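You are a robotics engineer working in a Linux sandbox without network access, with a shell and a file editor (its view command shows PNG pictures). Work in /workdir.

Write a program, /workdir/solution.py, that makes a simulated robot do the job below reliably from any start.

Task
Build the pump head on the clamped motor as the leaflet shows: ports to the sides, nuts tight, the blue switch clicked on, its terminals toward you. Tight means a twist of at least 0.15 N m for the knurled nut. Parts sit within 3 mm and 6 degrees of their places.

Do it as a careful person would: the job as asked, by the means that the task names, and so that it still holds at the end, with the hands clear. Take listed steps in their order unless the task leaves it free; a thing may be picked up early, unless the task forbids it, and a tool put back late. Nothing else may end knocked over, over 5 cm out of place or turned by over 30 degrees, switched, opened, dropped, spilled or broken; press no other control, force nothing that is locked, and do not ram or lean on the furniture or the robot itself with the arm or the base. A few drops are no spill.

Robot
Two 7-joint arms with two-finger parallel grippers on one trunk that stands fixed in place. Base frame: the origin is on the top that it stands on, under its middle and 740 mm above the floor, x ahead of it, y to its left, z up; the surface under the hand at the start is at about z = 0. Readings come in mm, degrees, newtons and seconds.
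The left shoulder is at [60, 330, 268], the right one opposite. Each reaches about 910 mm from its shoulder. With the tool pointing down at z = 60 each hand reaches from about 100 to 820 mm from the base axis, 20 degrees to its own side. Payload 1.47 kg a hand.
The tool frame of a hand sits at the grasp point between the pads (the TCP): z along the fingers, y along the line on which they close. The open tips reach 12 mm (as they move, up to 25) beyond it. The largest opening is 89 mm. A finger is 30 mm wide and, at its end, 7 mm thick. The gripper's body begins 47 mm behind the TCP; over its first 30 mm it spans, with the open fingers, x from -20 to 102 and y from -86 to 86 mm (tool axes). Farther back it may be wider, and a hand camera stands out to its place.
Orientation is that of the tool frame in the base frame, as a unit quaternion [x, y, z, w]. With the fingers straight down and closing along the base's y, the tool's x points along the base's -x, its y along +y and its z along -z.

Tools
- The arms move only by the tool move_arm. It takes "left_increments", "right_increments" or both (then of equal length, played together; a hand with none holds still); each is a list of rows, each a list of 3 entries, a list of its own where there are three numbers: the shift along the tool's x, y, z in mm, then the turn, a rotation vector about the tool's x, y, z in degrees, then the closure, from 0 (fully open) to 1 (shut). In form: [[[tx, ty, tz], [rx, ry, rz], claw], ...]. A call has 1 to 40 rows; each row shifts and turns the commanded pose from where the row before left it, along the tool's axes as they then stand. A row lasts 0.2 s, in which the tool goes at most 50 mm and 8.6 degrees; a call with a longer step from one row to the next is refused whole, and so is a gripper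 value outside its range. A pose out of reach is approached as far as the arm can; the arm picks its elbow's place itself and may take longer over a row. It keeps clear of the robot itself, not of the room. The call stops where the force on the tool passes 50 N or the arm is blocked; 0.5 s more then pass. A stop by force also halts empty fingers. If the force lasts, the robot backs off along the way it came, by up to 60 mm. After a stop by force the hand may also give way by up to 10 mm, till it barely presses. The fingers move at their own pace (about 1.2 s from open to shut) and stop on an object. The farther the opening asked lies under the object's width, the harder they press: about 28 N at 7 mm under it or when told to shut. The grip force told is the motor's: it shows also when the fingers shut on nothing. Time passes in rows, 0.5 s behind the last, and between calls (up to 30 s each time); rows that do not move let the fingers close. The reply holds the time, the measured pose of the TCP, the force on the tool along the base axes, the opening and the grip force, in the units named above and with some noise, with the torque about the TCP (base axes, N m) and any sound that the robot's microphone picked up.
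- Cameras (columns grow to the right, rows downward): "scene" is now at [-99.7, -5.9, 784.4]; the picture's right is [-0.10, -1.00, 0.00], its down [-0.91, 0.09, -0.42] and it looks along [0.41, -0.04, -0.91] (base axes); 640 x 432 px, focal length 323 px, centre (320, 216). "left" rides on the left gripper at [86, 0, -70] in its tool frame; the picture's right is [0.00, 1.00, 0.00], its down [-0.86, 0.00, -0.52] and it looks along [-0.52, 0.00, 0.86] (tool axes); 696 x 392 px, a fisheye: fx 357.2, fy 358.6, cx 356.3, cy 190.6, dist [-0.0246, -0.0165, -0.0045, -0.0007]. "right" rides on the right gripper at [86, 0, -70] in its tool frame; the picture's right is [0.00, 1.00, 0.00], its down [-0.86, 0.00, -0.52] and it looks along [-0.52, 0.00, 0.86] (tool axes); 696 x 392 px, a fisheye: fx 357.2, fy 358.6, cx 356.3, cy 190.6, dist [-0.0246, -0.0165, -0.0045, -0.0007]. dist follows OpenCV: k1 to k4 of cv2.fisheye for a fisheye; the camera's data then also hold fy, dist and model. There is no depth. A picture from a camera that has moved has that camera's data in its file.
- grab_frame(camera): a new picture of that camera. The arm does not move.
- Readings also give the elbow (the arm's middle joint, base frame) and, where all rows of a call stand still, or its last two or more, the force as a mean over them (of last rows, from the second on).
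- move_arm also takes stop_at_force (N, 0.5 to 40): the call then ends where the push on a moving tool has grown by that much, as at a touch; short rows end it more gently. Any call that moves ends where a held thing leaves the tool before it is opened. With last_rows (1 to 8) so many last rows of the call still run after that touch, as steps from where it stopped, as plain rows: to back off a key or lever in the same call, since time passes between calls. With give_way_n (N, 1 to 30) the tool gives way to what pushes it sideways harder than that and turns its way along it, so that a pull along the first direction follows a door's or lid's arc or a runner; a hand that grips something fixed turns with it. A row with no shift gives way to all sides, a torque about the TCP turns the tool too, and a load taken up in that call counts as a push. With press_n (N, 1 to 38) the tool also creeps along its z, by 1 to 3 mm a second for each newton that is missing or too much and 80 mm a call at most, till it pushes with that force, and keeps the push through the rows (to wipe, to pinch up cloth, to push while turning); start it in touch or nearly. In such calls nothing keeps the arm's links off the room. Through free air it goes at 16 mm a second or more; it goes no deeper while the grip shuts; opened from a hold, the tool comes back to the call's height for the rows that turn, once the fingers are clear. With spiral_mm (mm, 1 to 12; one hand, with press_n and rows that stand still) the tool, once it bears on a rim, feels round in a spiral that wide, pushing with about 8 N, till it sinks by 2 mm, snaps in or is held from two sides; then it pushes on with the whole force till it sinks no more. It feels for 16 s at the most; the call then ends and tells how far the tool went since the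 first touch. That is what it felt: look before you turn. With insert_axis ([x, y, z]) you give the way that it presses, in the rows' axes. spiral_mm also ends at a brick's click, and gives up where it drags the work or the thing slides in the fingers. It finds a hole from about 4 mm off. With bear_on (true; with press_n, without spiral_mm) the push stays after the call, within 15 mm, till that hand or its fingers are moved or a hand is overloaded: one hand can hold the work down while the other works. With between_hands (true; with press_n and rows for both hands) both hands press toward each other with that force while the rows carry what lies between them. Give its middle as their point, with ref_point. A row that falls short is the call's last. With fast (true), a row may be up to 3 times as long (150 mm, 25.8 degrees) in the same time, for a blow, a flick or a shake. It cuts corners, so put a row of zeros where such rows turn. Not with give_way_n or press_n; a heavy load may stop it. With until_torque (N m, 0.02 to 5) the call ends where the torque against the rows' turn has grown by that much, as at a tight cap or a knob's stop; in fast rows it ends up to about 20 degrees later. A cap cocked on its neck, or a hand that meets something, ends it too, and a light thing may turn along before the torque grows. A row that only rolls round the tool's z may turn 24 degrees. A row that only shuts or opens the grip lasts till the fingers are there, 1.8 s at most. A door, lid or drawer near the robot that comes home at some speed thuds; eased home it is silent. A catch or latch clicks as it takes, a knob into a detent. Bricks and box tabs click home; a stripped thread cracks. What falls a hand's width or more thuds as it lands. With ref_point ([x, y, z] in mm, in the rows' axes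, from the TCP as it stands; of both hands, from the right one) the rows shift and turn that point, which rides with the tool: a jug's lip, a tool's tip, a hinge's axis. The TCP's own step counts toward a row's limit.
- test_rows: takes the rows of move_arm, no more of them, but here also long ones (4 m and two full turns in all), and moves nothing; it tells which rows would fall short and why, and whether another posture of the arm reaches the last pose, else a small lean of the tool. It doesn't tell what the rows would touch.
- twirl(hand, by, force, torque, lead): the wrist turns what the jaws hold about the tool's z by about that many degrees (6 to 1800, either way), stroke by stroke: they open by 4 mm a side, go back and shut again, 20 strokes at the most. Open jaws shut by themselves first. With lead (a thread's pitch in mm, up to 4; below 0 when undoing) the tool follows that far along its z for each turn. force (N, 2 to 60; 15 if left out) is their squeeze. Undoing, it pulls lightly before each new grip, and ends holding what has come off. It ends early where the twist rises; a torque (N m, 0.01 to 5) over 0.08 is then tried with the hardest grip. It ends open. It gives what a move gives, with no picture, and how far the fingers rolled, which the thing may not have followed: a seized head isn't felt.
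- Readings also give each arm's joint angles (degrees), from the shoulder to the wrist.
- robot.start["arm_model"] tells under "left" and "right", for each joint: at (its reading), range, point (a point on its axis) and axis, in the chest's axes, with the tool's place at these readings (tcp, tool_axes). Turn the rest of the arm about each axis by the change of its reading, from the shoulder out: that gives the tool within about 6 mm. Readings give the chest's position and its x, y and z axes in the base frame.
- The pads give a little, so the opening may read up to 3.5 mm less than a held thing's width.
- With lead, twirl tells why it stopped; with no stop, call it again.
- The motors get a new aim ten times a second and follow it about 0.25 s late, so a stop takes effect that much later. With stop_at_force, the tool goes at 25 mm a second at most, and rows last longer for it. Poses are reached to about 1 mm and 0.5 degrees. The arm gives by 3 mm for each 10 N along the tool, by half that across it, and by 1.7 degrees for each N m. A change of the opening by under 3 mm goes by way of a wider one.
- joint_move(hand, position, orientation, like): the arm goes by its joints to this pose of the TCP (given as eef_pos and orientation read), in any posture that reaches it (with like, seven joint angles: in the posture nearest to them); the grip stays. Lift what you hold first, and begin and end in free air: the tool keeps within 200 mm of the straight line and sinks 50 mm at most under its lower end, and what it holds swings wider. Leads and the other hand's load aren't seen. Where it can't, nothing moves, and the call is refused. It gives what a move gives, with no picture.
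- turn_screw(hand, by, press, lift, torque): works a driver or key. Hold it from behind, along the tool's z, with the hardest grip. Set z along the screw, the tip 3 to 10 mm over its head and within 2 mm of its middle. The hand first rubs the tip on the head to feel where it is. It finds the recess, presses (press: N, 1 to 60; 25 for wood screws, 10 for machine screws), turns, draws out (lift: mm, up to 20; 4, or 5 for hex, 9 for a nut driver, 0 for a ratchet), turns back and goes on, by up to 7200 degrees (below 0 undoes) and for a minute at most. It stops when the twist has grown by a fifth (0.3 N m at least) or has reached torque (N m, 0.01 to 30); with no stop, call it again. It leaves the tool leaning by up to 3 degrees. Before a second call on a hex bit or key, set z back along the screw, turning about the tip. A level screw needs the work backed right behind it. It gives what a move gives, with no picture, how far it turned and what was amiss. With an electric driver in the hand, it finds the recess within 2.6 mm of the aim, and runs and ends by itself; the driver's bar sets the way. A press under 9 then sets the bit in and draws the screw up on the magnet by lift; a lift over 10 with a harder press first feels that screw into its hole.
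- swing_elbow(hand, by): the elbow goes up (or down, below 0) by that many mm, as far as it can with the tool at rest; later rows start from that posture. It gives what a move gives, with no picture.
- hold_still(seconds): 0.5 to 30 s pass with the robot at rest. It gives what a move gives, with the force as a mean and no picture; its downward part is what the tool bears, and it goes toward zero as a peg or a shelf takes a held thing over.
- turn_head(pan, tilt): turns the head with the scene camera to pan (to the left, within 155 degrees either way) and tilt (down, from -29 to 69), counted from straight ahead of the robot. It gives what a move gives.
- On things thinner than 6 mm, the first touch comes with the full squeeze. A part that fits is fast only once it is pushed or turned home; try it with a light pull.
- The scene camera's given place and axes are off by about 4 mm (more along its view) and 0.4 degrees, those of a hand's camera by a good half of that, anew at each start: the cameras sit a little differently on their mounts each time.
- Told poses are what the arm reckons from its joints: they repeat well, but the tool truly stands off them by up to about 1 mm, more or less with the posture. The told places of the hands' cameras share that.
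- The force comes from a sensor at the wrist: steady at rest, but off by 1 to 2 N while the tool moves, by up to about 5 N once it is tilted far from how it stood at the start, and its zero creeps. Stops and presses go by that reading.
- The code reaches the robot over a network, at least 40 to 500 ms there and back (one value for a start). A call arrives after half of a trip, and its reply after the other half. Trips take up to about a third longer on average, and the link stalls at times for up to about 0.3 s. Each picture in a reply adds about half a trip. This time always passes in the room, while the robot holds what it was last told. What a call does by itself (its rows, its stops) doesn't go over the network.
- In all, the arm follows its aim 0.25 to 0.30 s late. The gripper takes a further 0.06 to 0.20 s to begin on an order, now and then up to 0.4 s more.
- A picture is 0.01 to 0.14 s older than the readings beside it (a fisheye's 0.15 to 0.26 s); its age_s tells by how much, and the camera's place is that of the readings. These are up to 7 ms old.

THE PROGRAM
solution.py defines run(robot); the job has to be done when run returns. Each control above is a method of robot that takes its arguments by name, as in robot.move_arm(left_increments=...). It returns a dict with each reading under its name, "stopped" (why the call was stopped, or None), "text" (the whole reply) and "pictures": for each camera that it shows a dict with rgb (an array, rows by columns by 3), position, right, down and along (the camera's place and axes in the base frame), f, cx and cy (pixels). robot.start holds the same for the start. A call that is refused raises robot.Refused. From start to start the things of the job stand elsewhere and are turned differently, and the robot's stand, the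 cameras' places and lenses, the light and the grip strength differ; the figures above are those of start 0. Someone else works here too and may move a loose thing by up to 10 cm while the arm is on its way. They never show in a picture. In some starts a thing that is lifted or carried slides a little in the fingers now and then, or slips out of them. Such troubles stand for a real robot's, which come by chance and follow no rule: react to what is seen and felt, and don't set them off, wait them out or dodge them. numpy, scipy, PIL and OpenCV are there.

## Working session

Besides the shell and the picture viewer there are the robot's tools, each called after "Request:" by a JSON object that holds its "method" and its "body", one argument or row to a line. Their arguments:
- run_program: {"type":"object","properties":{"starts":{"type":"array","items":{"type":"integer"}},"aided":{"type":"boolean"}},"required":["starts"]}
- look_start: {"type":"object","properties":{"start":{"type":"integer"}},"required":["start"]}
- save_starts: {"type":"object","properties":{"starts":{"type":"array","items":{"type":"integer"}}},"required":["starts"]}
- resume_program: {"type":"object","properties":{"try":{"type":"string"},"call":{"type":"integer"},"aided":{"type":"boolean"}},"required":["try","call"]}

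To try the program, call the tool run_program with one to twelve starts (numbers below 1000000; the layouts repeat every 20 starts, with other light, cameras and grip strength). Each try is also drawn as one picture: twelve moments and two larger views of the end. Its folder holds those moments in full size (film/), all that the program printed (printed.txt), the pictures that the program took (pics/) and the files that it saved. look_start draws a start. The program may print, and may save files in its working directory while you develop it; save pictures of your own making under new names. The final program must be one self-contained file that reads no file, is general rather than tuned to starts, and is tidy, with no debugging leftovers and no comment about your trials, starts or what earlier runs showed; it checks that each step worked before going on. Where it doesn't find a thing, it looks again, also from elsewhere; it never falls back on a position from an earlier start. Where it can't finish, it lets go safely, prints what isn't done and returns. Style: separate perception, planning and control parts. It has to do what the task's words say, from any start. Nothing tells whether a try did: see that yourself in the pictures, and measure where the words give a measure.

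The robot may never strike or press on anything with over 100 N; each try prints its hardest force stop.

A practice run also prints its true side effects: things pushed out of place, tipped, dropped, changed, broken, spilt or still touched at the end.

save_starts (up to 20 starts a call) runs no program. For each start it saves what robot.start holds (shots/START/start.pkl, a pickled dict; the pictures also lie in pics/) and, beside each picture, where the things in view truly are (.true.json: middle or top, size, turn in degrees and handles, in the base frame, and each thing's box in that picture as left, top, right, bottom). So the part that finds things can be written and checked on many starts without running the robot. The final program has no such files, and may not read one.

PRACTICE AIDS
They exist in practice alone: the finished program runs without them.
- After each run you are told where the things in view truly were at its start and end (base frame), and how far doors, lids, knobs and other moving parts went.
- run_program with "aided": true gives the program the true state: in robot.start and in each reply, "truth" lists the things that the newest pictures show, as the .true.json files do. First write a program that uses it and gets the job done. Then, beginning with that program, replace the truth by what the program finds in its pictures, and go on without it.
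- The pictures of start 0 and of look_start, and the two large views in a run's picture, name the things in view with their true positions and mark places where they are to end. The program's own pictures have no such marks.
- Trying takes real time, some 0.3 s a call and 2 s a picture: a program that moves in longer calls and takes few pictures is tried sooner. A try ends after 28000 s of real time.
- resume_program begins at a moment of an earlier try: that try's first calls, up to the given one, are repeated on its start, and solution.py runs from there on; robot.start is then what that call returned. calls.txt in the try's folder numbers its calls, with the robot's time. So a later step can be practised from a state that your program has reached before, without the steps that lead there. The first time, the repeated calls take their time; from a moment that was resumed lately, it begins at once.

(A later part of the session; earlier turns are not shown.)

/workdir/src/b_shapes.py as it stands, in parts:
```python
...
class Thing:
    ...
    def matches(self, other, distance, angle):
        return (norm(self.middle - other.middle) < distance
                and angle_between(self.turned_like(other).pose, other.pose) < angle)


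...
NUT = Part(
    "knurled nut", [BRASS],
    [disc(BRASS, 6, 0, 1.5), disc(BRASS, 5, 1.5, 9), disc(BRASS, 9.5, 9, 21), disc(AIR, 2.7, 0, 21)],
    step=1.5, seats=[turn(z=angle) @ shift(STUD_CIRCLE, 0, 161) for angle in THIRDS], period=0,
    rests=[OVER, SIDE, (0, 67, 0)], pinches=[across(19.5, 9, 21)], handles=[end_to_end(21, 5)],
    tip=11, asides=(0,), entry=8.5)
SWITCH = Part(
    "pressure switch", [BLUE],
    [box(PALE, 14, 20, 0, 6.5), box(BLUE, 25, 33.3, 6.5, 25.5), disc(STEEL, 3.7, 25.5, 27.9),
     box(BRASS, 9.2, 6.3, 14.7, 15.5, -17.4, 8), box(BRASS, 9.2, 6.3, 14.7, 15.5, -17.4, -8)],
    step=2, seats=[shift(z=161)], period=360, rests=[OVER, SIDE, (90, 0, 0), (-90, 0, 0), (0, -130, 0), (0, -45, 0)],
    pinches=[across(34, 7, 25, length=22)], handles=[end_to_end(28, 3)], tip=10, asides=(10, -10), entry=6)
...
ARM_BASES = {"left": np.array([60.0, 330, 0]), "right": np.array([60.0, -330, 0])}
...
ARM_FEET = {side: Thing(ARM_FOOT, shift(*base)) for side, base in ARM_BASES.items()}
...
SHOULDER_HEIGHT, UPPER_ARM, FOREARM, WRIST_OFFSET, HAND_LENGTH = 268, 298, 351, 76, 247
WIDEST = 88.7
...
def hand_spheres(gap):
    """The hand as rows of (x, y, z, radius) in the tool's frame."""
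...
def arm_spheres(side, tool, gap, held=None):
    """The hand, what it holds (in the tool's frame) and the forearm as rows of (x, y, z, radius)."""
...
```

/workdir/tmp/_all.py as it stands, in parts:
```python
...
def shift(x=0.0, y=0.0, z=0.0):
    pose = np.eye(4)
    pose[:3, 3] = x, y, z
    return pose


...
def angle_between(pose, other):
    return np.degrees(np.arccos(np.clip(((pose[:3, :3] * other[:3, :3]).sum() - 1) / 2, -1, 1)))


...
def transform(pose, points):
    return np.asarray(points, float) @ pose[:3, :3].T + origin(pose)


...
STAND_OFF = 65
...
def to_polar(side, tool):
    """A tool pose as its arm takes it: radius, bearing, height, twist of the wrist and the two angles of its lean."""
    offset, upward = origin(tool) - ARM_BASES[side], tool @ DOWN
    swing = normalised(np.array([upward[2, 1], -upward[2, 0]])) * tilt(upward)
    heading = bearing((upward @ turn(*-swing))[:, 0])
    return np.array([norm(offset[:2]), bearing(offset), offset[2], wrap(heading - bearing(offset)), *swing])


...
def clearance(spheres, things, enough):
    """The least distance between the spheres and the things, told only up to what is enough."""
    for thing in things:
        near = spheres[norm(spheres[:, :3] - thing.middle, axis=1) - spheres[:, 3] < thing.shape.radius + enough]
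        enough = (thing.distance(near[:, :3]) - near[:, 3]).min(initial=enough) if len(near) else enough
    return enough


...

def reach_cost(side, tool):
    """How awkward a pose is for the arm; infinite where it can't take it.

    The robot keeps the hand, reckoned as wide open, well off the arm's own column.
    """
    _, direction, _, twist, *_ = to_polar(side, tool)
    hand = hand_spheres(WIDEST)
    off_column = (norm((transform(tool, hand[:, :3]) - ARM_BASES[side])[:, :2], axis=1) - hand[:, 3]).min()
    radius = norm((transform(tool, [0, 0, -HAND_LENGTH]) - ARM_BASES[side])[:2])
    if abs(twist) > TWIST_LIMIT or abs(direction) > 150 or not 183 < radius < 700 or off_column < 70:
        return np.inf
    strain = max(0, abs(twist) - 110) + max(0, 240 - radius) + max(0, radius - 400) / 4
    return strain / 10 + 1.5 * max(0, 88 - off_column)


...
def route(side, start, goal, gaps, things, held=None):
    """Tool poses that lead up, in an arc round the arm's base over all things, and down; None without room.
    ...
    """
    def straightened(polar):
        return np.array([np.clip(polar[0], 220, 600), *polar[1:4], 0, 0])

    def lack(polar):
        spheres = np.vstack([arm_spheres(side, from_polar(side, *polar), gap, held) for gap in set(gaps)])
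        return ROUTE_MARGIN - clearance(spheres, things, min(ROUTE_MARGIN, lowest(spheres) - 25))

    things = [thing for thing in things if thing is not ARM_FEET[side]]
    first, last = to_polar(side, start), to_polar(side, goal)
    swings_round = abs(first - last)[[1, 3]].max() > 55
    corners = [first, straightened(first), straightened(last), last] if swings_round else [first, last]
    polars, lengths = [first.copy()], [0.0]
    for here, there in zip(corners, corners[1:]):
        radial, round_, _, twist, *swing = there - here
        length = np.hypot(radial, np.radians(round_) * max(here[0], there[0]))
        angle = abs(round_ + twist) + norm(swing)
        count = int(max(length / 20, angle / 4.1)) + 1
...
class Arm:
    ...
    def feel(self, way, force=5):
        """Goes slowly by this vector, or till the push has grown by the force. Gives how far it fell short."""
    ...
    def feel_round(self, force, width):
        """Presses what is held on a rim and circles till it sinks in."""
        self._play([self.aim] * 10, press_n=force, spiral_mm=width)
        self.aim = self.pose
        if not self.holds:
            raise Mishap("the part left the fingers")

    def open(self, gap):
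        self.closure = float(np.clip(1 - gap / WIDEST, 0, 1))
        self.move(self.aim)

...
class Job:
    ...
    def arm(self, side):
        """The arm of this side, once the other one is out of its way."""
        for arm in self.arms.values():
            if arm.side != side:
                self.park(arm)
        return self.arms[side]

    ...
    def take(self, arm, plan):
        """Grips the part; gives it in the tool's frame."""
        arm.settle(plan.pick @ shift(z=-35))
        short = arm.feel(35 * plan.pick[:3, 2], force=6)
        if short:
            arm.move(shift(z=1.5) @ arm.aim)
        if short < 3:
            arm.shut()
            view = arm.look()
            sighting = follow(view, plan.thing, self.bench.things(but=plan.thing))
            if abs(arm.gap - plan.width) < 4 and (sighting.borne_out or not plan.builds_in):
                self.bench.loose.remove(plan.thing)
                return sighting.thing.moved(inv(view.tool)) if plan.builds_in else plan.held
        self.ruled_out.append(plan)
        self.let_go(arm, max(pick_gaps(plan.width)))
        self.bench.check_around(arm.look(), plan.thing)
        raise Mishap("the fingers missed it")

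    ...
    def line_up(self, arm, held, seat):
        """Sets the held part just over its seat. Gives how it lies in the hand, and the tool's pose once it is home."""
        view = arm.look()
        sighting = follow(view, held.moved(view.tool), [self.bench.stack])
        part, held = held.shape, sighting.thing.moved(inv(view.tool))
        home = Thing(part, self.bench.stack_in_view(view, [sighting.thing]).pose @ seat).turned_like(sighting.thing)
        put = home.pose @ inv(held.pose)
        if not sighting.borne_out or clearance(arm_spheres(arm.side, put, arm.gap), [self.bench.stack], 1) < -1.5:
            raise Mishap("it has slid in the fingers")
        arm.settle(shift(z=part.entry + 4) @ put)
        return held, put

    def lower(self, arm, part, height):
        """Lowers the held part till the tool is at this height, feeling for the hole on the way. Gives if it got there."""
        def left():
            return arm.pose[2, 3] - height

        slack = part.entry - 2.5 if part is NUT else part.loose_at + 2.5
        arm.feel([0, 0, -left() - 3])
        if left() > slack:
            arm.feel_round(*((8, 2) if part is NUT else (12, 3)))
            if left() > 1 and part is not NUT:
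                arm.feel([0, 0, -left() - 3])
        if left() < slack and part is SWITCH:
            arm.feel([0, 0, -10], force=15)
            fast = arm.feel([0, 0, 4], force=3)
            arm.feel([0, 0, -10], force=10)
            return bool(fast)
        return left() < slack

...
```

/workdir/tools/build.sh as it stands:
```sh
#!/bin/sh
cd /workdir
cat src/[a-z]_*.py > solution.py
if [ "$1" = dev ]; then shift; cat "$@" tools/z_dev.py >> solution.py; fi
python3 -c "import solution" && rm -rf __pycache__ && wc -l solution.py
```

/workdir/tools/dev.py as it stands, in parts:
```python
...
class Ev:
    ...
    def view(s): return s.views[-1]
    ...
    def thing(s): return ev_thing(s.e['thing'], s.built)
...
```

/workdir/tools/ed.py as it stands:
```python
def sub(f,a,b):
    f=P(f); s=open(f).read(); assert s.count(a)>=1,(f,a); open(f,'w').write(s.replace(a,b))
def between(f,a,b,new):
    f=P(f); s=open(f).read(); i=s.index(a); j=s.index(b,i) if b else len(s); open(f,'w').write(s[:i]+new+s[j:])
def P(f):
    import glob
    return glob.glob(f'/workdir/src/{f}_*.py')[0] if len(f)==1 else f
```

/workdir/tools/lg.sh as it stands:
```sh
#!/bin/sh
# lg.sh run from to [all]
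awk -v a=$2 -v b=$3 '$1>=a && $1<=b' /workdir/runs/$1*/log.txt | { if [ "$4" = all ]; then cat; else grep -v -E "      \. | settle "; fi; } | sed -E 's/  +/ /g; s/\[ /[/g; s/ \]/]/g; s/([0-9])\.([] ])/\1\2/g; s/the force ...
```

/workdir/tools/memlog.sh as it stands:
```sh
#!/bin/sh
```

```bash
cd /workdir; cat > tmp/e1.py <<'EOF'
exec(open('/workdir/tools/ed.py').read())
between('f','def reach_cost','    radius = norm((transform(tool, [0, 0, -HAND_LENGTH])','''def off_column(side, tool):
    """How far the hand is from the axis of the arm's own column. The robot, which keeps it off, reckons it as wide open."""
    hand = hand_spheres(WIDEST)
    return (norm((transform(tool, hand[:, :3]) - ARM_BASES[side])[:, :2], axis=1) - hand[:, 3]).min()


def reach_cost(side, tool):
    """How awkward a pose is for the arm; infinite where it can't take it."""
    _, direction, _, twist, *_ = to_polar(side, tool)
    room = off_column(side, tool)
''')
sub('f','or off_column < 70:','or room < 70:')
sub('f','max(0, 88 - off_column)','max(0, 88 - room)')
sub('f','''    things = [thing for thing in things if thing is not ARM_FEET[side]]
''','''    backed_out = start @ shift(z=-STAND_OFF)
    if held and off_column(side, start) < min(95, off_column(side, backed_out) - 10):
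        onward = route(side, backed_out, goal, gaps, things, held)
        return onward and [backed_out, *onward]
    things = [thing for thing in things if thing is not ARM_FEET[side]]
''')
between('h','        slack = part.entry - 2.5 if part is NUT','        if left() < slack and part is SWITCH','''        slack = part.loose_at + 2.5
        arm.feel([0, 0, -left() - 3])
        if left() > slack:
            arm.feel_round(*((8, 2) if part is NUT else (12, 3)))
            if left() > 1 and part is not NUT:
                arm.feel([0, 0, -left() - 3])
        if part is NUT:
            return left() < part.entry - 2.5
''')
sub('h','''            if abs(arm.gap - plan.width) < 4 and (sighting.borne_out or not plan.builds_in):
''','''            as_planned = sighting.borne_out and sighting.thing.matches(plan.thing, 20, 45)
            if abs(arm.gap - plan.width) < 4 and (as_planned or not plan.builds_in):
''')
sub('h','''        if not sighting.borne_out or clearance(arm_spheres(arm.side, put, arm.gap), [self.bench.stack], 1) < -1.5:
''','''        room = clearance(arm_spheres(arm.side, put, arm.gap), [self.bench.stack], 1)
        if not sighting.borne_out or angle_between(put, view.tool) > 45 or room < -1.5:
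''')
EOF
python3 tmp/e1.py; tools/build.sh dev; nohup tools/memlog.sh 250 >/dev/null 2>&1 &
```

```text
1856 solution.py
```

Request:
{"method": "run_program", "body": {
  "starts": [27,28,31,32,36,37,39,10,23],
  "aided": true
}}

```text
start 27: the program ran to its end; ended at 1410 s after 478 calls; force stops 0; side effects: none; picture: runs/023_start27/film.png
truly, at the start (base frame, mm): cam bearing middle [407.0, 68.0, 6.0], turned -111.0 degrees; drive housing middle [170.0, 174.0, 12.0], turned 40.0 degrees; pump diaphragm middle [152.0, 61.0, 6.0], turned 158.0 degrees; valve plate middle [349.0, 187.0, 6.0], turned -63.0 degrees; check valve middle [256.0, -153.0, 9.0], turned -28.0 degrees; check valve middle [337.0, -243.0, 9.0], turned 0.0 degrees; check valve middle [376.0, -386.0, 9.0], turned 165.0 degrees; head cover middle [261.0, -246.0, 12.0], turned -113.0 degrees; knurled nut middle [374.0, -149.0, 11.0], turned 9.0 degrees; knurled nut middle [430.0, -389.0, 11.0], turned 28.0 degrees; knurled nut middle [160.0, -151.0, 11.0], turned -45.0 degrees; pressure switch middle [210.0, -522.0, 13.0], turned 88.0 degrees; leaflet middle [592.0, 71.0, 133.0], turned -104.0 degrees
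truly, at the end (base frame, mm): drive housing middle [296.0, -43.0, 116.0], turned 30.0 degrees; pump diaphragm middle [296.0, -57.0, 125.0], turned 150.0 degrees; valve plate middle [307.0, -49.0, 137.0], turned -90.0 degrees; head cover middle [308.0, -49.0, 155.0], turned -90.0 degrees; knurled nut middle [335.0, -50.0, 171.0], turned 49.0 degrees; knurled nut middle [283.0, -80.0, 171.0], turned 53.0 degrees; knurled nut middle [283.0, -20.0, 171.0], turned -56.0 degrees; pressure switch middle [296.0, -49.0, 174.0], turned -89.0 degrees
The pump head is built.

start 28: the program ran to its end; ended at 1414 s after 532 calls; force stops 0; side effects: none; picture: runs/023_start28/film.png
truly, at the start (base frame, mm): cam bearing middle [300.0, 28.0, 6.0], turned 70.0 degrees; drive housing middle [254.0, 301.0, 12.0], turned -67.0 degrees; pump diaphragm middle [247.0, 429.0, 6.0], turned -31.0 degrees; valve plate middle [67.0, 153.0, 6.0], turned -112.0 degrees; check valve middle [91.0, -123.0, 9.0], turned -2.0 degrees; check valve middle [348.0, 102.0, 9.0], turned -32.0 degrees; check valve middle [281.0, -134.0, 9.0], turned 42.0 degrees; head cover middle [118.0, 13.0, 12.0], turned 66.0 degrees; knurled nut middle [197.0, -38.0, 11.0], turned 163.0 degrees; knurled nut middle [216.0, -198.0, 11.0], turned 84.0 degrees; knurled nut middle [328.0, -97.0, 11.0], turned 154.0 degrees; pressure switch middle [422.0, -153.0, 13.0], turned 66.0 degrees; leaflet middle [561.0, 217.0, 133.0], turned -89.0 degrees
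truly, at the end (base frame, mm): drive housing middle [257.0, 150.0, 116.0], turned -90.0 degrees; pump diaphragm middle [257.0, 150.0, 125.0], turned -90.0 degrees; valve plate middle [258.0, 150.0, 137.0], turned -90.0 degrees; head cover middle [258.0, 150.0, 155.0], turned -90.0 degrees; knurled nut middle [285.0, 150.0, 171.0], turned -177.0 degrees; knurled nut middle [232.0, 120.0, 171.0], turned 86.0 degrees; knurled nut middle [232.0, 180.0, 171.0], turned 156.0 degrees; pressure switch middle [246.0, 150.0, 174.0], turned -90.0 degrees; leaflet middle [561.0, 217.0, 133.0], turned -89.0 degrees; check valves carton middle [650.0, -350.0, 30.0], turned -94.0 degrees
The pump head is built.

start 31: the program ran to its end; ended at 1317 s after 518 calls; force stops 0; side effects: none; picture: runs/023_start31/film.png
truly, at the start (base frame, mm): cam bearing middle [222.0, -88.0, 6.0], turned 108.0 degrees; drive housing middle [442.0, -57.0, 12.0], turned -83.0 degrees; pump diaphragm middle [205.0, 335.0, 6.0], turned 158.0 degrees; valve plate middle [116.0, 218.0, 6.0], turned 103.0 degrees; check valve middle [456.0, -280.0, 9.0], turned 12.0 degrees; check valve middle [365.0, -207.0, 9.0], turned 70.0 degrees; check valve middle [392.0, -277.0, 9.0], turned -31.0 degrees; head cover middle [334.0, 176.0, 12.0], turned 165.0 degrees; knurled nut middle [313.0, -76.0, 11.0], turned -79.0 degrees; knurled nut middle [363.0, -131.0, 11.0], turned 6.0 degrees; knurled nut middle [425.0, -341.0, 11.0], turned 160.0 degrees; pressure switch middle [198.0, 120.0, 13.0], turned -86.0 degrees; leaflet middle [600.0, 38.0, 133.0], turned -91.0 degrees
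truly, at the end (base frame, mm): drive housing middle [308.0, 50.0, 116.0], turned -90.0 degrees; pump diaphragm middle [297.0, 44.0, 125.0], turned 150.0 degrees; valve plate middle [296.0, 57.0, 137.0], turned 30.0 degrees; head cover middle [308.0, 50.0, 155.0], turned -90.0 degrees; knurled nut middle [335.0, 50.0, 171.0], turned -79.0 degrees; knurled nut middle [282.0, 80.0, 171.0], turned 13.0 degrees; knurled nut middle [282.0, 20.0, 171.0], turned -163.0 degrees; pressure switch middle [296.0, 50.0, 174.0], turned -90.0 degrees
The pump head is built.

start 32: the program ran to its end; ended at 1264 s after 524 calls; force stops 0; side effects: none; picture: runs/023_start32/film.png
truly, at the start (base frame, mm): cam bearing middle [219.0, 27.0, 6.0], turned 26.0 degrees; drive housing middle [270.0, 200.0, 12.0], turned 154.0 degrees; pump diaphragm middle [94.0, 178.0, 6.0], turned -12.0 degrees; valve plate middle [420.0, 251.0, 6.0], turned -87.0 degrees; check valve middle [203.0, -324.0, 9.0], turned -73.0 degrees; check valve middle [434.0, -164.0, 9.0], turned -114.0 degrees; check valve middle [483.0, -57.0, 9.0], turned -93.0 degrees; head cover middle [348.0, -70.0, 12.0], turned 86.0 degrees; knurled nut middle [294.0, -166.0, 11.0], turned -46.0 degrees; knurled nut middle [341.0, -174.0, 11.0], turned 64.0 degrees; knurled nut middle [316.0, -273.0, 11.0], turned 73.0 degrees; pressure switch middle [172.0, -54.0, 13.0], turned 19.0 degrees; leaflet middle [612.0, 63.0, 133.0], turned -90.0 degrees
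truly, at the end (base frame, mm): drive housing middle [296.0, 43.0, 116.0], turned 150.0 degrees; pump diaphragm middle [296.0, 43.0, 125.0], turned 150.0 degrees; valve plate middle [307.0, 50.0, 137.0], turned -90.0 degrees; check valve middle [307.0, 37.0, 144.0], turned -76.0 degrees; check valve middle [285.0, 50.0, 144.0], turned -63.0 degrees; head cover middle [308.0, 51.0, 155.0], turned -90.0 degrees; knurled nut middle [335.0, 50.0, 171.0], turned -38.0 degrees; knurled nut middle [282.0, 80.0, 171.0], turned 69.0 degrees; knurled nut middle [282.0, 20.0, 171.0], turned 95.0 degrees; pressure switch middle [296.0, 51.0, 174.0], turned -90.0 degrees
The pump head is built.

start 36: the program ran to its end; ended at 1244 s after 514 calls; force stops 0; side effects: none; picture: runs/023_start36/film.png
truly, at the start (base frame, mm): cam bearing middle [258.0, 189.0, 6.0], turned -161.0 degrees; drive housing middle [396.0, 50.0, 12.0], turned -48.0 degrees; pump diaphragm middle [130.0, 86.0, 6.0], turned 24.0 degrees; valve plate middle [207.0, 324.0, 6.0], turned 117.0 degrees; check valve middle [202.0, -68.0, 9.0], turned 126.0 degrees; check valve middle [259.0, -198.0, 9.0], turned -83.0 degrees; check valve middle [92.0, -184.0, 9.0], turned -30.0 degrees; head cover middle [548.0, -293.0, 12.0], turned -48.0 degrees; knurled nut middle [346.0, -219.0, 11.0], turned -139.0 degrees; knurled nut middle [143.0, -5.0, 11.0], turned -165.0 degrees; knurled nut middle [273.0, -118.0, 11.0], turned 148.0 degrees; pressure switch middle [351.0, -107.0, 13.0], turned -162.0 degrees; leaflet middle [579.0, 28.0, 133.0], turned -95.0 degrees
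truly, at the end (base frame, mm): drive housing middle [308.0, 50.0, 116.0], turned -90.0 degrees; pump diaphragm middle [296.0, 57.0, 125.0], turned 30.0 degrees; valve plate middle [297.0, 56.0, 137.0], turned 30.0 degrees; head cover middle [308.0, 50.0, 155.0], turned -90.0 degrees; knurled nut middle [282.0, 20.0, 171.0], turned -121.0 degrees; knurled nut middle [335.0, 50.0, 171.0], turned -171.0 degrees; knurled nut middle [282.0, 80.0, 171.0], turned 137.0 degrees; pressure switch middle [296.0, 50.0, 174.0], turned -90.0 degrees
The pump head is built.

start 37: the program ran to its end; ended at 1247 s after 493 calls; force stops 0; side effects: none; picture: runs/023_start37/film.png
truly, at the start (base frame, mm): cam bearing middle [290.0, -159.0, 6.0], turned 124.0 degrees; drive housing middle [269.0, 260.0, 12.0], turned -46.0 degrees; pump diaphragm middle [184.0, -38.0, 6.0], turned 117.0 degrees; valve plate middle [443.0, 332.0, 6.0], turned 118.0 degrees; check valve middle [395.0, -146.0, 9.0], turned 145.0 degrees; check valve middle [466.0, -78.0, 9.0], turned -20.0 degrees; check valve middle [322.0, -375.0, 9.0], turned -93.0 degrees; head cover middle [194.0, -413.0, 12.0], turned -2.0 degrees; knurled nut middle [443.0, -227.0, 11.0], turned -109.0 degrees; knurled nut middle [232.0, -234.0, 11.0], turned 17.0 degrees; knurled nut middle [369.0, -264.0, 11.0], turned -99.0 degrees; pressure switch middle [429.0, -23.0, 13.0], turned -23.0 degrees; leaflet middle [611.0, -3.0, 133.0], turned -91.0 degrees
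truly, at the end (base frame, mm): drive housing middle [308.0, 0.0, 116.0], turned -90.0 degrees; pump diaphragm middle [295.0, -6.0, 125.0], turned 150.0 degrees; valve plate middle [295.0, 7.0, 137.0], turned 30.0 degrees; head cover middle [307.0, 0.0, 155.0], turned -90.0 degrees; knurled nut middle [282.0, 30.0, 171.0], turned -86.0 degrees; knurled nut middle [335.0, 0.0, 171.0], turned 24.0 degrees; knurled nut middle [283.0, -30.0, 171.0], turned -82.0 degrees; pressure switch middle [295.0, 0.0, 174.0], turned -90.0 degrees
The pump head is built.

start 39: the program ran to its end; ended at 782 s after 397 calls; force stops 30, the hardest at 69 N; side effects: none; picture: runs/023_start39/film.png
truly, at the start (base frame, mm): cam bearing middle [187.0, 128.0, 6.0], turned -45.0 degrees; drive housing middle [382.0, 99.0, 12.0], turned 146.0 degrees; pump diaphragm middle [110.0, 197.0, 6.0], turned -87.0 degrees; valve plate middle [349.0, 321.0, 6.0], turned -65.0 degrees; check valve middle [264.0, 2.0, 9.0], turned -36.0 degrees; check valve middle [446.0, -23.0, 9.0], turned -23.0 degrees; check valve middle [365.0, -310.0, 9.0], turned 39.0 degrees; head cover middle [328.0, -109.0, 12.0], turned -143.0 degrees; knurled nut middle [235.0, -248.0, 11.0], turned -23.0 degrees; knurled nut middle [472.0, -169.0, 11.0], turned -123.0 degrees; knurled nut middle [376.0, 5.0, 11.0], turned -3.0 degrees; pressure switch middle [358.0, -235.0, 13.0], turned 134.0 degrees; leaflet middle [600.0, 101.0, 133.0], turned -82.0 degrees
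truly, at the end (base frame, mm): cam bearing middle [300.0, 98.0, 112.0], turned -90.0 degrees; drive housing middle [382.0, 99.0, 12.0], turned 146.0 degrees; pump diaphragm middle [110.0, 197.0, 6.0], turned -87.0 degrees; valve plate middle [349.0, 321.0, 6.0], turned -65.0 degrees; check valve middle [264.0, 2.0, 9.0], turned -36.0 degrees; check valve middle [446.0, -23.0, 9.0], turned -23.0 degrees; check valve middle [365.0, -310.0, 9.0], turned 39.0 degrees; head cover middle [328.0, -109.0, 12.0], turned -143.0 degrees; knurled nut middle [235.0, -248.0, 11.0], turned -23.0 degrees; knurled nut middle [472.0, -169.0, 11.0], turned -123.0 degrees; knurled nut middle [376.0, 5.0, 11.0], turned -3.0 degrees; pressure switch middle [358.0, -235.0, 13.0], turned 134.0 degrees
Stopped, as the drive housing failed: stopped in row 4 (left hand): the force on the tool passed its limit at 57 N (the readings are from after the stop); the commanded pose is now the measured one. Not fitted: drive housing, diaphragm, valve plate, check valve, check valve, check valve, head cover, knurled nut, knurled nut, knurled nut, pressure switch.

start 10: the program ran to its end; ended at 1289 s after 469 calls; force stops 0; side effects: none; picture: runs/023_start10/film.png
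truly, at the start (base frame, mm): cam bearing middle [482.0, 101.0, 6.0], turned -153.0 degrees; drive housing middle [307.0, 24.0, 12.0], turned -38.0 degrees; pump diaphragm middle [226.0, 152.0, 6.0], turned -100.0 degrees; valve plate middle [325.0, 279.0, 6.0], turned -108.0 degrees; check valve middle [380.0, -96.0, 9.0], turned -118.0 degrees; check valve middle [389.0, -162.0, 9.0], turned 170.0 degrees; check valve middle [423.0, -139.0, 9.0], turned 166.0 degrees; head cover middle [185.0, -110.0, 12.0], turned 110.0 degrees; knurled nut middle [263.0, -561.0, 11.0], turned -154.0 degrees; knurled nut middle [400.0, -261.0, 11.0], turned 136.0 degrees; knurled nut middle [420.0, -571.0, 11.0], turned -43.0 degrees; pressure switch middle [151.0, -585.0, 13.0], turned 150.0 degrees; leaflet middle [564.0, -249.0, 133.0], turned -88.0 degrees
truly, at the end (base frame, mm): drive housing middle [308.0, -150.0, 116.0], turned -90.0 degrees; pump diaphragm middle [307.0, -150.0, 125.0], turned -90.0 degrees; valve plate middle [296.0, -156.0, 137.0], turned 150.0 degrees; check valve middle [284.0, -149.0, 144.0], turned -175.0 degrees; check valve middle [307.0, -136.0, 144.0], turned 165.0 degrees; head cover middle [308.0, -150.0, 155.0], turned -90.0 degrees; knurled nut middle [283.0, -120.0, 171.0], turned -92.0 degrees; knurled nut middle [335.0, -150.0, 171.0], turned 124.0 degrees; knurled nut middle [283.0, -180.0, 171.0], turned 2.0 degrees; pressure switch middle [295.0, -150.0, 174.0], turned -90.0 degrees; leaflet middle [564.0, -249.0, 133.0], turned -88.0 degrees
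The pump head is built.

start 23: the program ran to its end; ended at 1321 s after 510 calls; force stops 0; side effects: none; picture: runs/023_start23/film.png
truly, at the start (base frame, mm): cam bearing middle [185.0, 308.0, 6.0], turned -179.0 degrees; drive housing middle [274.0, 82.0, 12.0], turned -99.0 degrees; pump diaphragm middle [408.0, 46.0, 6.0], turned -135.0 degrees; valve plate middle [368.0, 230.0, 6.0], turned -165.0 degrees; check valve middle [418.0, -141.0, 9.0], turned -48.0 degrees; check valve middle [491.0, -254.0, 9.0], turned 170.0 degrees; check valve middle [538.0, -364.0, 9.0], turned -135.0 degrees; head cover middle [228.0, -215.0, 12.0], turned -41.0 degrees; knurled nut middle [190.0, -382.0, 11.0], turned -61.0 degrees; knurled nut middle [200.0, -53.0, 11.0], turned 131.0 degrees; knurled nut middle [358.0, -208.0, 11.0], turned 15.0 degrees; pressure switch middle [389.0, -534.0, 13.0], turned 9.0 degrees; leaflet middle [595.0, 51.0, 133.0], turned -87.0 degrees
truly, at the end (base frame, mm): drive housing middle [308.0, -49.0, 116.0], turned -90.0 degrees; pump diaphragm middle [308.0, -49.0, 125.0], turned -90.0 degrees; valve plate middle [296.0, -56.0, 137.0], turned 150.0 degrees; head cover middle [308.0, -50.0, 155.0], turned -90.0 degrees; knurled nut middle [283.0, -80.0, 171.0], turned 41.0 degrees; knurled nut middle [335.0, -50.0, 171.0], turned 95.0 degrees; knurled nut middle [283.0, -20.0, 171.0], turned 33.0 degrees; pressure switch middle [296.0, -50.0, 174.0], turned -90.0 degrees
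The pump head is built.
```

```bash
cd /workdir; W=230 tools/lg.sh 023_start39 0 130 | head -60; grep -c MISHAP runs/023*/log.txt
```

```text
 69 109.9 CALIB 7 [300 100.2 0] yaw 0.2 tilt 0.0 [1.2 -0.7 0.4] [-0.4 2.8 -3.1] e 0.59
 99 155.7 CALIB 7 [299.6 99.6 0] yaw 0.0 tilt 0.0 [-0.2 -0.4 -4.5] [-1.6 0.5 2.7] e 0.61
 99 155.7 found diaphragm [102.8 196 0] yaw 3.4 tilt 0.0 
 99 155.7 found knurled nut [376.4 4.5 0] yaw -0.6 tilt 0.0 
 99 155.7 found drive housing [386.3 105.2 0] yaw 116.6 tilt 0.0 
 99 155.7 found valve plate [342.5 317.8 0] yaw 25.6 tilt 0.0 
 99 155.7 found check valve [365.2 -311.3 0] yaw -0.0 tilt 0.0 
 99 155.7 found knurled nut [235.4 -248.2 0] yaw 0.0 tilt 0.0 
 99 155.7 found check valve [446.1 -22.9 0] yaw 1.2 tilt 0.0 
 99 155.7 found knurled nut [472.4 -169 0] yaw -2.0 tilt 0.0 
 99 155.7 found head cover [323.7 -103.9 0] yaw -53.2 tilt 0.0 
 99 155.7 found pressure switch [355.6 -238.4 0] yaw -135.4 tilt 0.0 
 99 155.7 found cam bearing [187.7 127.5 0] yaw 44.5 tilt 0.0 
 99 155.7 found check valve [263.9 1 0] yaw 0.1 tilt 0.0 
 103 197.4 PLAN cam bearing [187.7 127.5 6] tilt 0 left mount w 30 [247 -58 28 -17 -0 -0] > [336 -45 134 -75 -0 -0]
 108 207.8 identify cam bearing [187.7 127.5 0] -> [187.3 127.9 0] yaw 46.4 tilt 0.0 e 0.82 c 0.73 0.88 | TRUE [-0.3 0.1 0] yaw 45.0 tilt 0 z 0.0
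 114 217.5 follow cam bearing d [0.5 -0 1.1] r [0.2 -0 -0.6] e 0.88 c 0.70 0.69 n 365 yaw 45.8 | TRUE [0.2 0.1 -1.1] yaw 45.0 tilt 0 z 0.0
 118 227.9 follow cam bearing d [-0 -0.1 0] r [-0.1 0.1 -0] e 0.86 c 0.69 0.90 n 304 yaw -0.9 | TRUE [-0.1 -0.2 -0.8] yaw -1.0 tilt 0 z 123.0
 118 227.9 stack d [0.3 1.1 -0.2] r [0 0 0.3] e 0.58
 121 233.5 lower True left 1.2
 125 238.0 stack d [0.3 0.9 -0.1] r [0 0 0.2] e 0.61
 125 238.0 on_seat cam bearing d [0.3 -0.3 1] r [0.4 -0.9 0] e 0.52 c 0.77 | TRUE [0.4 0.4 0] yaw 0.0 tilt 0 z 106.0
 125 238.0 found cam bearing [300 97.3 107] yaw 0.0 tilt 1.0 | TRUE [0.1 0.8 -1] yaw 0.0 tilt 0 z 106.0
 125 238.0 BUILT cam bearing
 127 238.0 PLAN drive housing [386.3 105.2 12] tilt 0 left mount w 69.5 [393 -33 27 60 -0 -0] > [327 -42 131 72 -0 -0]
runs/023_start10/log.txt:0
runs/023_start23/log.txt:0
runs/023_start27/log.txt:0
runs/023_start28/log.txt:1
runs/023_start31/log.txt:0
runs/023_start32/log.txt:1
runs/023_start36/log.txt:0
runs/023_start37/log.txt:0
runs/023_start39/log.txt:30
```

View /workdir/runs/023_start39/film.png

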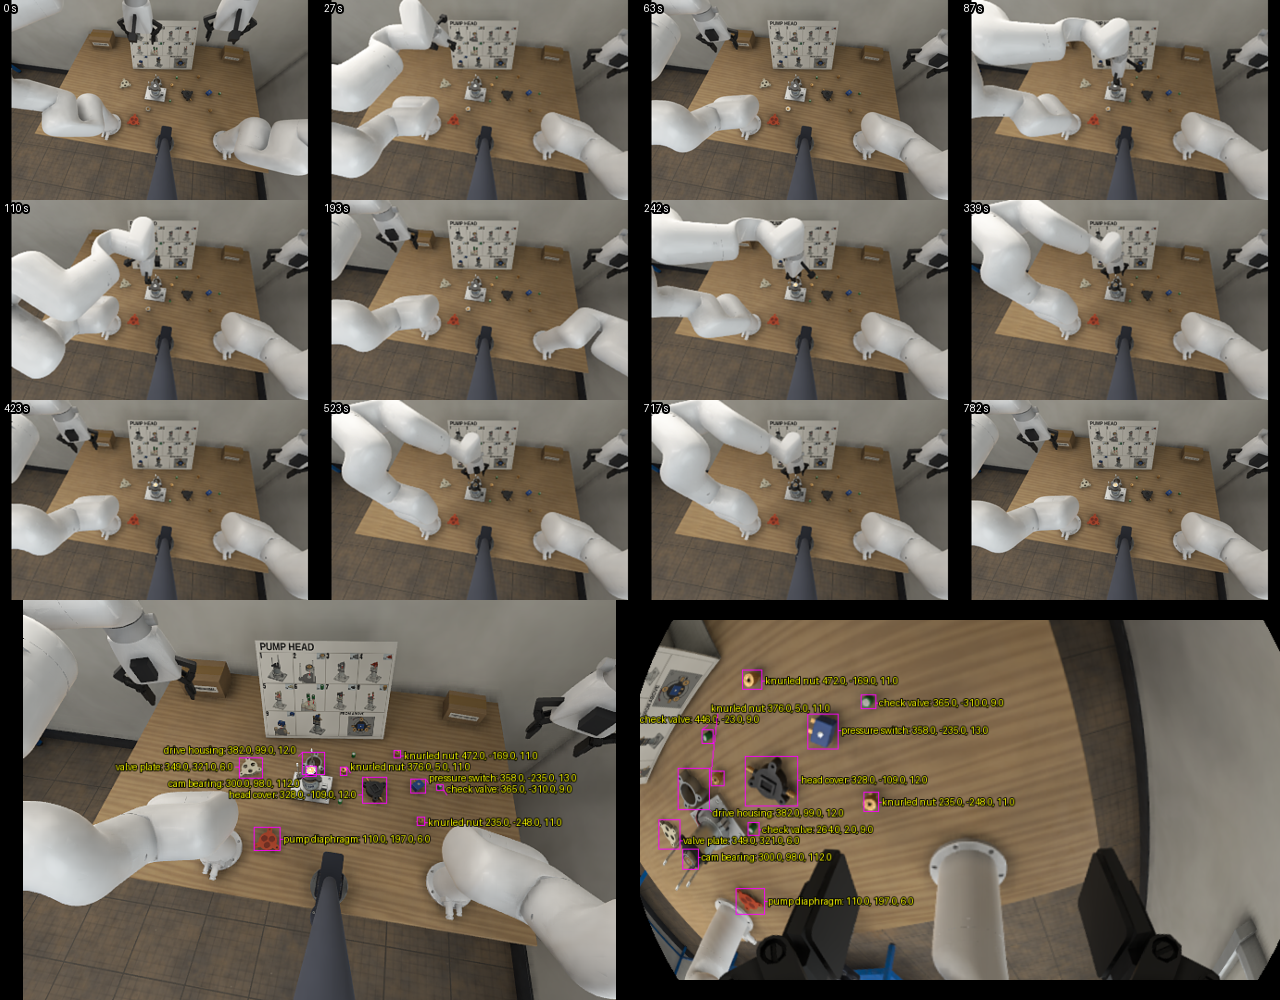

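```bash
cd /workdir; grep -n "" runs/023_start39/log.txt | sed -n '130,175p' | cut -c1-250; grep PLAN runs/023_start39/log.txt | cut -c1-200 | head -8; ls runs/023_start39/pics | head -60 | tail -25; ls runs/023_start39/film
```

```text
130: 151  288.7 MISHAP stopped in row 4 (left hand): the force on the tool passed its limit at 67 N (the readings are from after the stop); the commanded pose is now the measured one
131: 152  291.4       . hold_still 2 l [388.0, 110.9, 87.3] F [0.3, 0.1, -0.2] gap 84.0 q [  6  -1  27 144   4  36  56] 
132: 153  296.2       . move_arm 19 l [330.2, 427.8, 321.5] F [0.2, 0.1, -0.2] gap 84.0 q [-13 -38  -5 135  -3  83   4] 
133: 154  297.2       . joint_move l [332.7, 429.2, 320.1] F [0.3, 0.3, -0.1] gap 84.0 q [-13 -37  -5 134  -3  83   3] 
134: 156  297.2 PLAN drive housing [386.1 105.1  12. ] tilt 0 left mount w 69.5 [393. -33.  27.  60.  -0.  -0.] > [327. -42. 131.  72.  -0.  -0.]
135: 157  302.7       . move_arm 18 l [388.0, 116.1, 89.9] F [0.3, 0.4, 0.1] gap 84.0 q [  7  -1  26 144   1  38  59] 
136: 158  303.7       . move_arm 1 l [388.0, 116.2, 89.9] F [0.3, 0.2, -0.2] gap 84.0 q [  7  -1  26 144   1  38  59] 
137: 159  303.7  identify drive housing [386.1 105.1   0. ] -> [386.  105.4   0. ] yaw 116.5 tilt 0.0 e 0.72 c 0.62 0.34 | TRUE [ 0.3  0.  -0. ] yaw -124.0 tilt 0 z 0.0
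138: 160  306.7       . move_arm 4 l [389.8, 112.1, 86.6] F [0.9, 0.4, 0.0] gap 84.0 q [  6   0  27 144   4  36  54]  stopped in row 4 (left hand): the force on the tool passed its limit at 69 N (the readings are from after the stop)
139: 160  306.7 MISHAP stopped in row 4 (left hand): the force on the tool passed its limit at 69 N (the readings are from after the stop); the commanded pose is now the measured one
140: 161  309.5       . hold_still 2 l [389.3, 111.7, 87.3] F [0.4, -0.2, -0.1] gap 84.0 q [  6  -1  27 144   3  36  56] 
141: 162  314.1       . move_arm 19 l [328.1, 425.7, 324.1] F [0.3, 0.1, -0.1] gap 84.0 q [-13 -39  -5 135  -4  83   5] 
142: 163  315.1       . joint_move l [332.6, 428.9, 319.8] F [0.4, 0.0, -0.5] gap 84.0 q [-12 -38  -5 135  -3  83   4] 
143: 165  315.1 PLAN drive housing [386.  105.4  12. ] tilt 0 left mount w 69.5 [393. -33.  27.  60.  -0.  -0.] > [327. -42. 131.  72.  -0.  -0.]
144: 166  320.5       . move_arm 18 l [388.0, 115.1, 92.1] F [0.2, 0.1, -0.2] gap 84.0 q [  7  -2  26 143   1  38  59] 
145: 167  321.8       . move_arm 1 l [388.1, 115.1, 92.1] F [0.3, 0.1, -0.2] gap 84.0 q [  7  -2  26 143   1  38  59] 
146: 168  321.8  identify drive housing [386.  105.4   0. ] -> [386.  105.4   0. ] yaw 116.6 tilt 0.0 e 0.72 c 0.61 0.33 | TRUE [ 0.2  0.1 -0. ] yaw -124.0 tilt 0 z 0.0
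147: 169  325.0       . move_arm 4 l [389.6, 111.6, 87.1] F [0.5, 0.4, 0.0] gap 84.0 q [  7   0  26 144   3  36  56]  stopped in row 4 (left hand): the force on the tool passed its limit at 64 N (the readings are from after the stop)
148: 169  325.0 MISHAP stopped in row 4 (left hand): the force on the tool passed its limit at 64 N (the readings are from after the stop); the commanded pose is now the measured one
149: 170  327.8       . hold_still 2 l [388.8, 111.1, 87.1] F [0.1, 0.0, -0.1] gap 84.0 q [  7  -1  26 144   3  36  56] 
150: 171  332.4       . move_arm 19 l [330.7, 428.4, 320.1] F [0.4, 0.0, -0.1] gap 84.0 q [-12 -38  -5 135  -3  83   4] 
151: 172  333.4       . joint_move l [332.0, 429.5, 319.9] F [0.3, 0.0, 0.0] gap 84.0 q [-12 -38  -5 135  -3  83   4] 
152: 174  333.4 PLAN drive housing [386.  105.4  12. ] tilt 0 left mount w 69.5 [393. -33.  27.  60.  -0.  -0.] > [327. -42. 131.  72.  -0.  -0.]
153: 175  338.9       . move_arm 18 l [388.1, 114.9, 91.7] F [0.2, 0.2, 0.0] gap 84.0 q [  7  -1  26 144   2  38  58] 
154: 176  339.9       . move_arm 1 l [388.1, 114.9, 91.7] F [0.2, 0.2, -0.1] gap 84.0 q [  7  -1  26 144   2  38  58] 
155: 177  339.9  identify drive housing [386.  105.4   0. ] -> [386.  105.4   0. ] yaw 116.6 tilt 0.0 e 0.72 c 0.61 0.33 | TRUE [ 0.3  0.  -0. ] yaw -124.0 tilt 0 z 0.0
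156: 178  343.3       . move_arm 4 l [389.6, 110.9, 86.6] F [1.0, 0.3, 0.1] gap 84.0 q [  7   0  26 144   4  36  54]  stopped in row 4 (left hand): the force on the tool passed its limit at 56 N (the readings are from after the stop)
157: 178  343.3 MISHAP stopped in row 4 (left hand): the force on the tool passed its limit at 56 N (the readings are from after the stop); the commanded pose is now the measured one
158: 179  346.1       . hold_still 2 l [388.9, 110.9, 87.0] F [0.3, 0.0, 0.1] gap 84.0 q [  7  -1  26 144   4  36  55] 
159: 180  350.8       . move_arm 19 l [329.6, 427.2, 322.5] F [0.4, -0.1, -0.4] gap 84.0 q [-12 -38  -5 135  -4  83   4] 
160: 181  351.8       . joint_move l [332.2, 428.9, 320.7] F [0.4, -0.1, 0.0] gap 84.0 q [-12 -37  -6 134  -4  83   4] 
161: 183  351.8 PLAN drive housing [386.  105.4  12. ] tilt 0 left mount w 69.5 [393. -33.  27.  60.  -0.  -0.] > [327. -42. 131.  72.  -0.  -0.]
162: 184  357.3       . move_arm 18 l [388.2, 114.9, 92.4] F [0.4, -0.2, 0.1] gap 84.0 q [  8  -2  26 144   1  38  59] 
163: 185  358.3       . move_arm 1 l [388.2, 115.0, 92.4] F [0.2, 0.1, 0.0] gap 84.0 q [  8  -2  26 144   1  38  59] 
164: 186  358.3  identify drive housing [386.  105.4   0. ] -> [385.8 105.3   0. ] yaw 116.5 tilt 0.0 e 0.71 c 0.61 0.33 | TRUE [ 0.5  0.2 -0. ] yaw -124.0 tilt 0 z 0.0
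165: 187  361.6       . move_arm 4 l [389.4, 111.4, 87.0] F [0.6, 0.1, -0.2] gap 84.0 q [  7  -1  26 144   4  36  55]  stopped in row 4 (left hand): the force on the tool passed its limit at 67 N (the readings are from after the stop)
166: 187  361.6 MISHAP stopped in row 4 (left hand): the force on the tool passed its limit at 67 N (the readings are from after the stop); the commanded pose is now the measured one
167: 188  364.4       . hold_still 2 l [388.8, 111.3, 87.4] F [0.1, 0.0, 0.2] gap 84.0 q [  7  -1  26 144   3  36  56] 
168: 189  369.0       . move_arm 19 l [330.3, 428.0, 320.1] F [0.1, -0.2, 0.1] gap 84.0 q [-12 -38  -6 135  -3  83   4] 
169: 190  370.1       . joint_move l [332.6, 429.4, 319.9] F [0.2, 0.0, -0.1] gap 84.0 q [-12 -38  -6 134  -3  83   4] 
170: 192  370.1 PLAN drive housing [385.8 105.3  12. ] tilt 0 left mount w 69.5 [393. -33.  27.  60.  -0.  -0.] > [327. -42. 131.  72.  -0.  -0.]
171: 193  375.5       . move_arm 18 l [387.3, 115.1, 91.1] F [0.0, 0.0, 0.1] gap 84.0 q [  8  -1  26 144   1  38  59] 
172: 194  376.5       . move_arm 1 l [387.4, 115.2, 91.1] F [0.3, -0.2, 0.0] gap 84.0 q [  8  -1  26 144   1  38  59] 
173: 195  376.5  identify drive housing [385.8 105.3   0. ] -> [386.1 105.3   0. ] yaw 116.5 tilt 0.0 e 0.72 c 0.62 0.34 | TRUE [ 0.2  0.2 -0. ] yaw -124.0 tilt 0 z 0.0
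174: 196  379.5       . move_arm 4 l [389.3, 111.4, 86.9] F [0.6, 1.2, 2.2] gap 84.0 q [  7  -1  26 144   3  36  56]  stopped in row 4 (left hand): the force on the tool passed its limit at 69 N (the readings are from after the stop)
175: 196  379.5 MISHAP stopped in row 4 (left hand): the force on the tool passed its limit at 69 N (the readings are from after the stop); the commanded pose is now the measured one
 103  197.4 PLAN cam bearing [187.7 127.5   6. ] tilt 0 left mount w 30 [247. -58.  28. -17.  -0.  -0.] > [336. -45. 134. -75.  -0.  -0.]
 127  238.0 PLAN drive housing [386.3 105.2  12. ] tilt 0 left mount w 69.5 [393. -33.  27.  60.  -0.  -0.] > [327. -42. 131.  72.  -0.  -0.]
 138  261.6 PLAN drive housing [385.9 105.4  12. ] tilt 0 left mount w 69.5 [393. -33.  27.  60.  -0.  -0.] > [327. -42. 131.  72.  -0.  -0.]
 147  279.4 PLAN drive housing [386.2 105.4  12. ] tilt 0 left mount w 69.5 [393. -33.  27.  60.  -0.  -0.] > [327. -42. 131.  72.  -0.  -0.]
 156  297.2 PLAN drive housing [386.1 105.1  12. ] tilt 0 left mount w 69.5 [393. -33.  27.  60.  -0.  -0.] > [327. -42. 131.  72.  -0.  -0.]
 165  315.1 PLAN drive housing [386.  105.4  12. ] tilt 0 left mount w 69.5 [393. -33.  27.  60.  -0.  -0.] > [327. -42. 131.  72.  -0.  -0.]
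 174  333.4 PLAN drive housing [386.  105.4  12. ] tilt 0 left mount w 69.5 [393. -33.  27.  60.  -0.  -0.] > [327. -42. 131.  72.  -0.  -0.]
 183  351.8 PLAN drive housing [386.  105.4  12. ] tilt 0 left mount w 69.5 [393. -33.  27.  60.  -0.  -0.] > [327. -42. 131.  72.  -0.  -0.]
061_left.png
066_left.json
066_left.png
071_left.json
071_left.png
076_left.json
076_left.png
081_left.json
081_left.png
086_left.json
086_left.png
094_right.json
094_right.png
098_right.json
098_right.png
103_right.json
103_right.png
108_right.json
108_right.png
112_right.json
112_right.png
117_right.json
117_right.png
121_right.json
121_right.png
00_0s.png
01_27s.png
02_63s.png
03_87s.png
04_110s.png
05_193s.png
06_242s.png
07_339s.png
08_423s.png
09_523s.png
10_717s.png
11_782s.png
```

```bash
cd /workdir; grep -n "" runs/023_start39/log.txt | sed -n '104,122p' | cut -c1-250; python3 -c "
from PIL import Image
import glob
fs=['07_339s','06_242s','03_87s','04_110s','00_0s','11_782s']
ims=[Image.open(f'runs/023_start39/film/{f}.png') for f in fs]; print(ims[0].size)
W=Image.new('RGB',(1200,800))
for i,im in enumerate(ims):
    box=(240,40,400,200) if i<4 else ((240,0,400,160) if i==4 else (40,0,200,160))
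    W.paste(im.crop(box).resize((400,400),Image.LANCZOS),((i%3)*400,(i//3)*400))
W.save('tmp/a.png')"
```

```text
104: 125  238.0 BUILT cam bearing
105: 127  238.0 PLAN drive housing [386.3 105.2  12. ] tilt 0 left mount w 69.5 [393. -33.  27.  60.  -0.  -0.] > [327. -42. 131.  72.  -0.  -0.]
106: 128  241.9       . move_arm 1 l [296.0, 92.3, 217.4] F [0.0, -0.1, -0.3] gap 35.5 q [ 43 -26   2 144   1  62 -75] 
107: 129  243.7       . move_arm 1 l [296.1, 92.2, 217.2] F [0.3, 0.2, -0.3] gap 84.0 q [ 43 -26   2 143   1  62 -75] 
108: 130  249.3       . move_arm 24 l [387.0, 114.6, 91.8] F [0.4, -0.2, -0.1] gap 84.0 q [ 15  -2  19 144   1  38  59] 
109: 131  250.3       . move_arm 1 l [387.0, 114.7, 91.9] F [0.3, 0.2, -0.1] gap 84.0 q [ 15  -2  19 144   1  38  59] 
110: 132  250.3  identify drive housing [386.3 105.2   0. ] -> [385.9 105.4   0. ] yaw 116.5 tilt 0.0 e 0.72 c 0.61 0.33 | TRUE [ 0.4  0.1 -0. ] yaw -124.0 tilt 0 z 0.0
111: 133  253.2       . move_arm 4 l [389.0, 110.6, 87.5] F [0.8, 0.2, -0.1] gap 84.0 q [ 14  -1  19 144   4  35  55]  stopped in row 4 (left hand): the force on the tool passed its limit at 62 N (the readings are from after the stop)
112: 133  253.2 MISHAP stopped in row 4 (left hand): the force on the tool passed its limit at 62 N (the readings are from after the stop); the commanded pose is now the measured one
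113: 134  255.9       . hold_still 2 l [388.3, 110.4, 87.5] F [0.1, 0.1, 0.2] gap 84.0 q [ 14  -1  19 144   3  35  56] 
114: 135  260.4       . move_arm 18 l [329.9, 428.1, 320.7] F [0.4, 0.1, -0.2] gap 84.0 q [ -7 -39  -9 135  -6  83   7] 
115: 136  261.6       . joint_move l [332.4, 429.0, 319.6] F [0.2, 0.3, -0.2] gap 84.0 q [-14 -38  -4 135  -3  83   3] 
116: 138  261.6 PLAN drive housing [385.9 105.4  12. ] tilt 0 left mount w 69.5 [393. -33.  27.  60.  -0.  -0.] > [327. -42. 131.  72.  -0.  -0.]
117: 139  266.9       . move_arm 18 l [387.7, 114.7, 93.4] F [0.4, 0.2, -0.2] gap 84.0 q [  6  -2  27 144   2  38  58] 
118: 140  267.9       . move_arm 1 l [387.7, 114.8, 93.4] F [0.2, 0.2, -0.3] gap 84.0 q [  6  -2  27 144   2  38  58] 
119: 141  267.9  identify drive housing [385.9 105.4   0. ] -> [386.2 105.4   0. ] yaw 116.6 tilt 0.0 e 0.72 c 0.63 0.35 | TRUE [ 0.1  0.1 -0. ] yaw -124.0 tilt 0 z 0.0
120: 142  270.9       . move_arm 4 l [389.5, 111.0, 87.1] F [0.2, 0.9, 0.2] gap 84.0 q [  6  -1  27 144   4  36  55]  stopped in row 4 (left hand): the force on the tool passed its limit at 63 N (the readings are from after the stop)
121: 142  270.9 MISHAP stopped in row 4 (left hand): the force on the tool passed its limit at 63 N (the readings are from after the stop); the commanded pose is now the measured one
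122: 143  273.7       . hold_still 2 l [388.8, 110.9, 87.5] F [0.3, 0.2, -0.2] gap 84.0 q [  6  -1  27 144   4  36  56] 
(640, 400)
```

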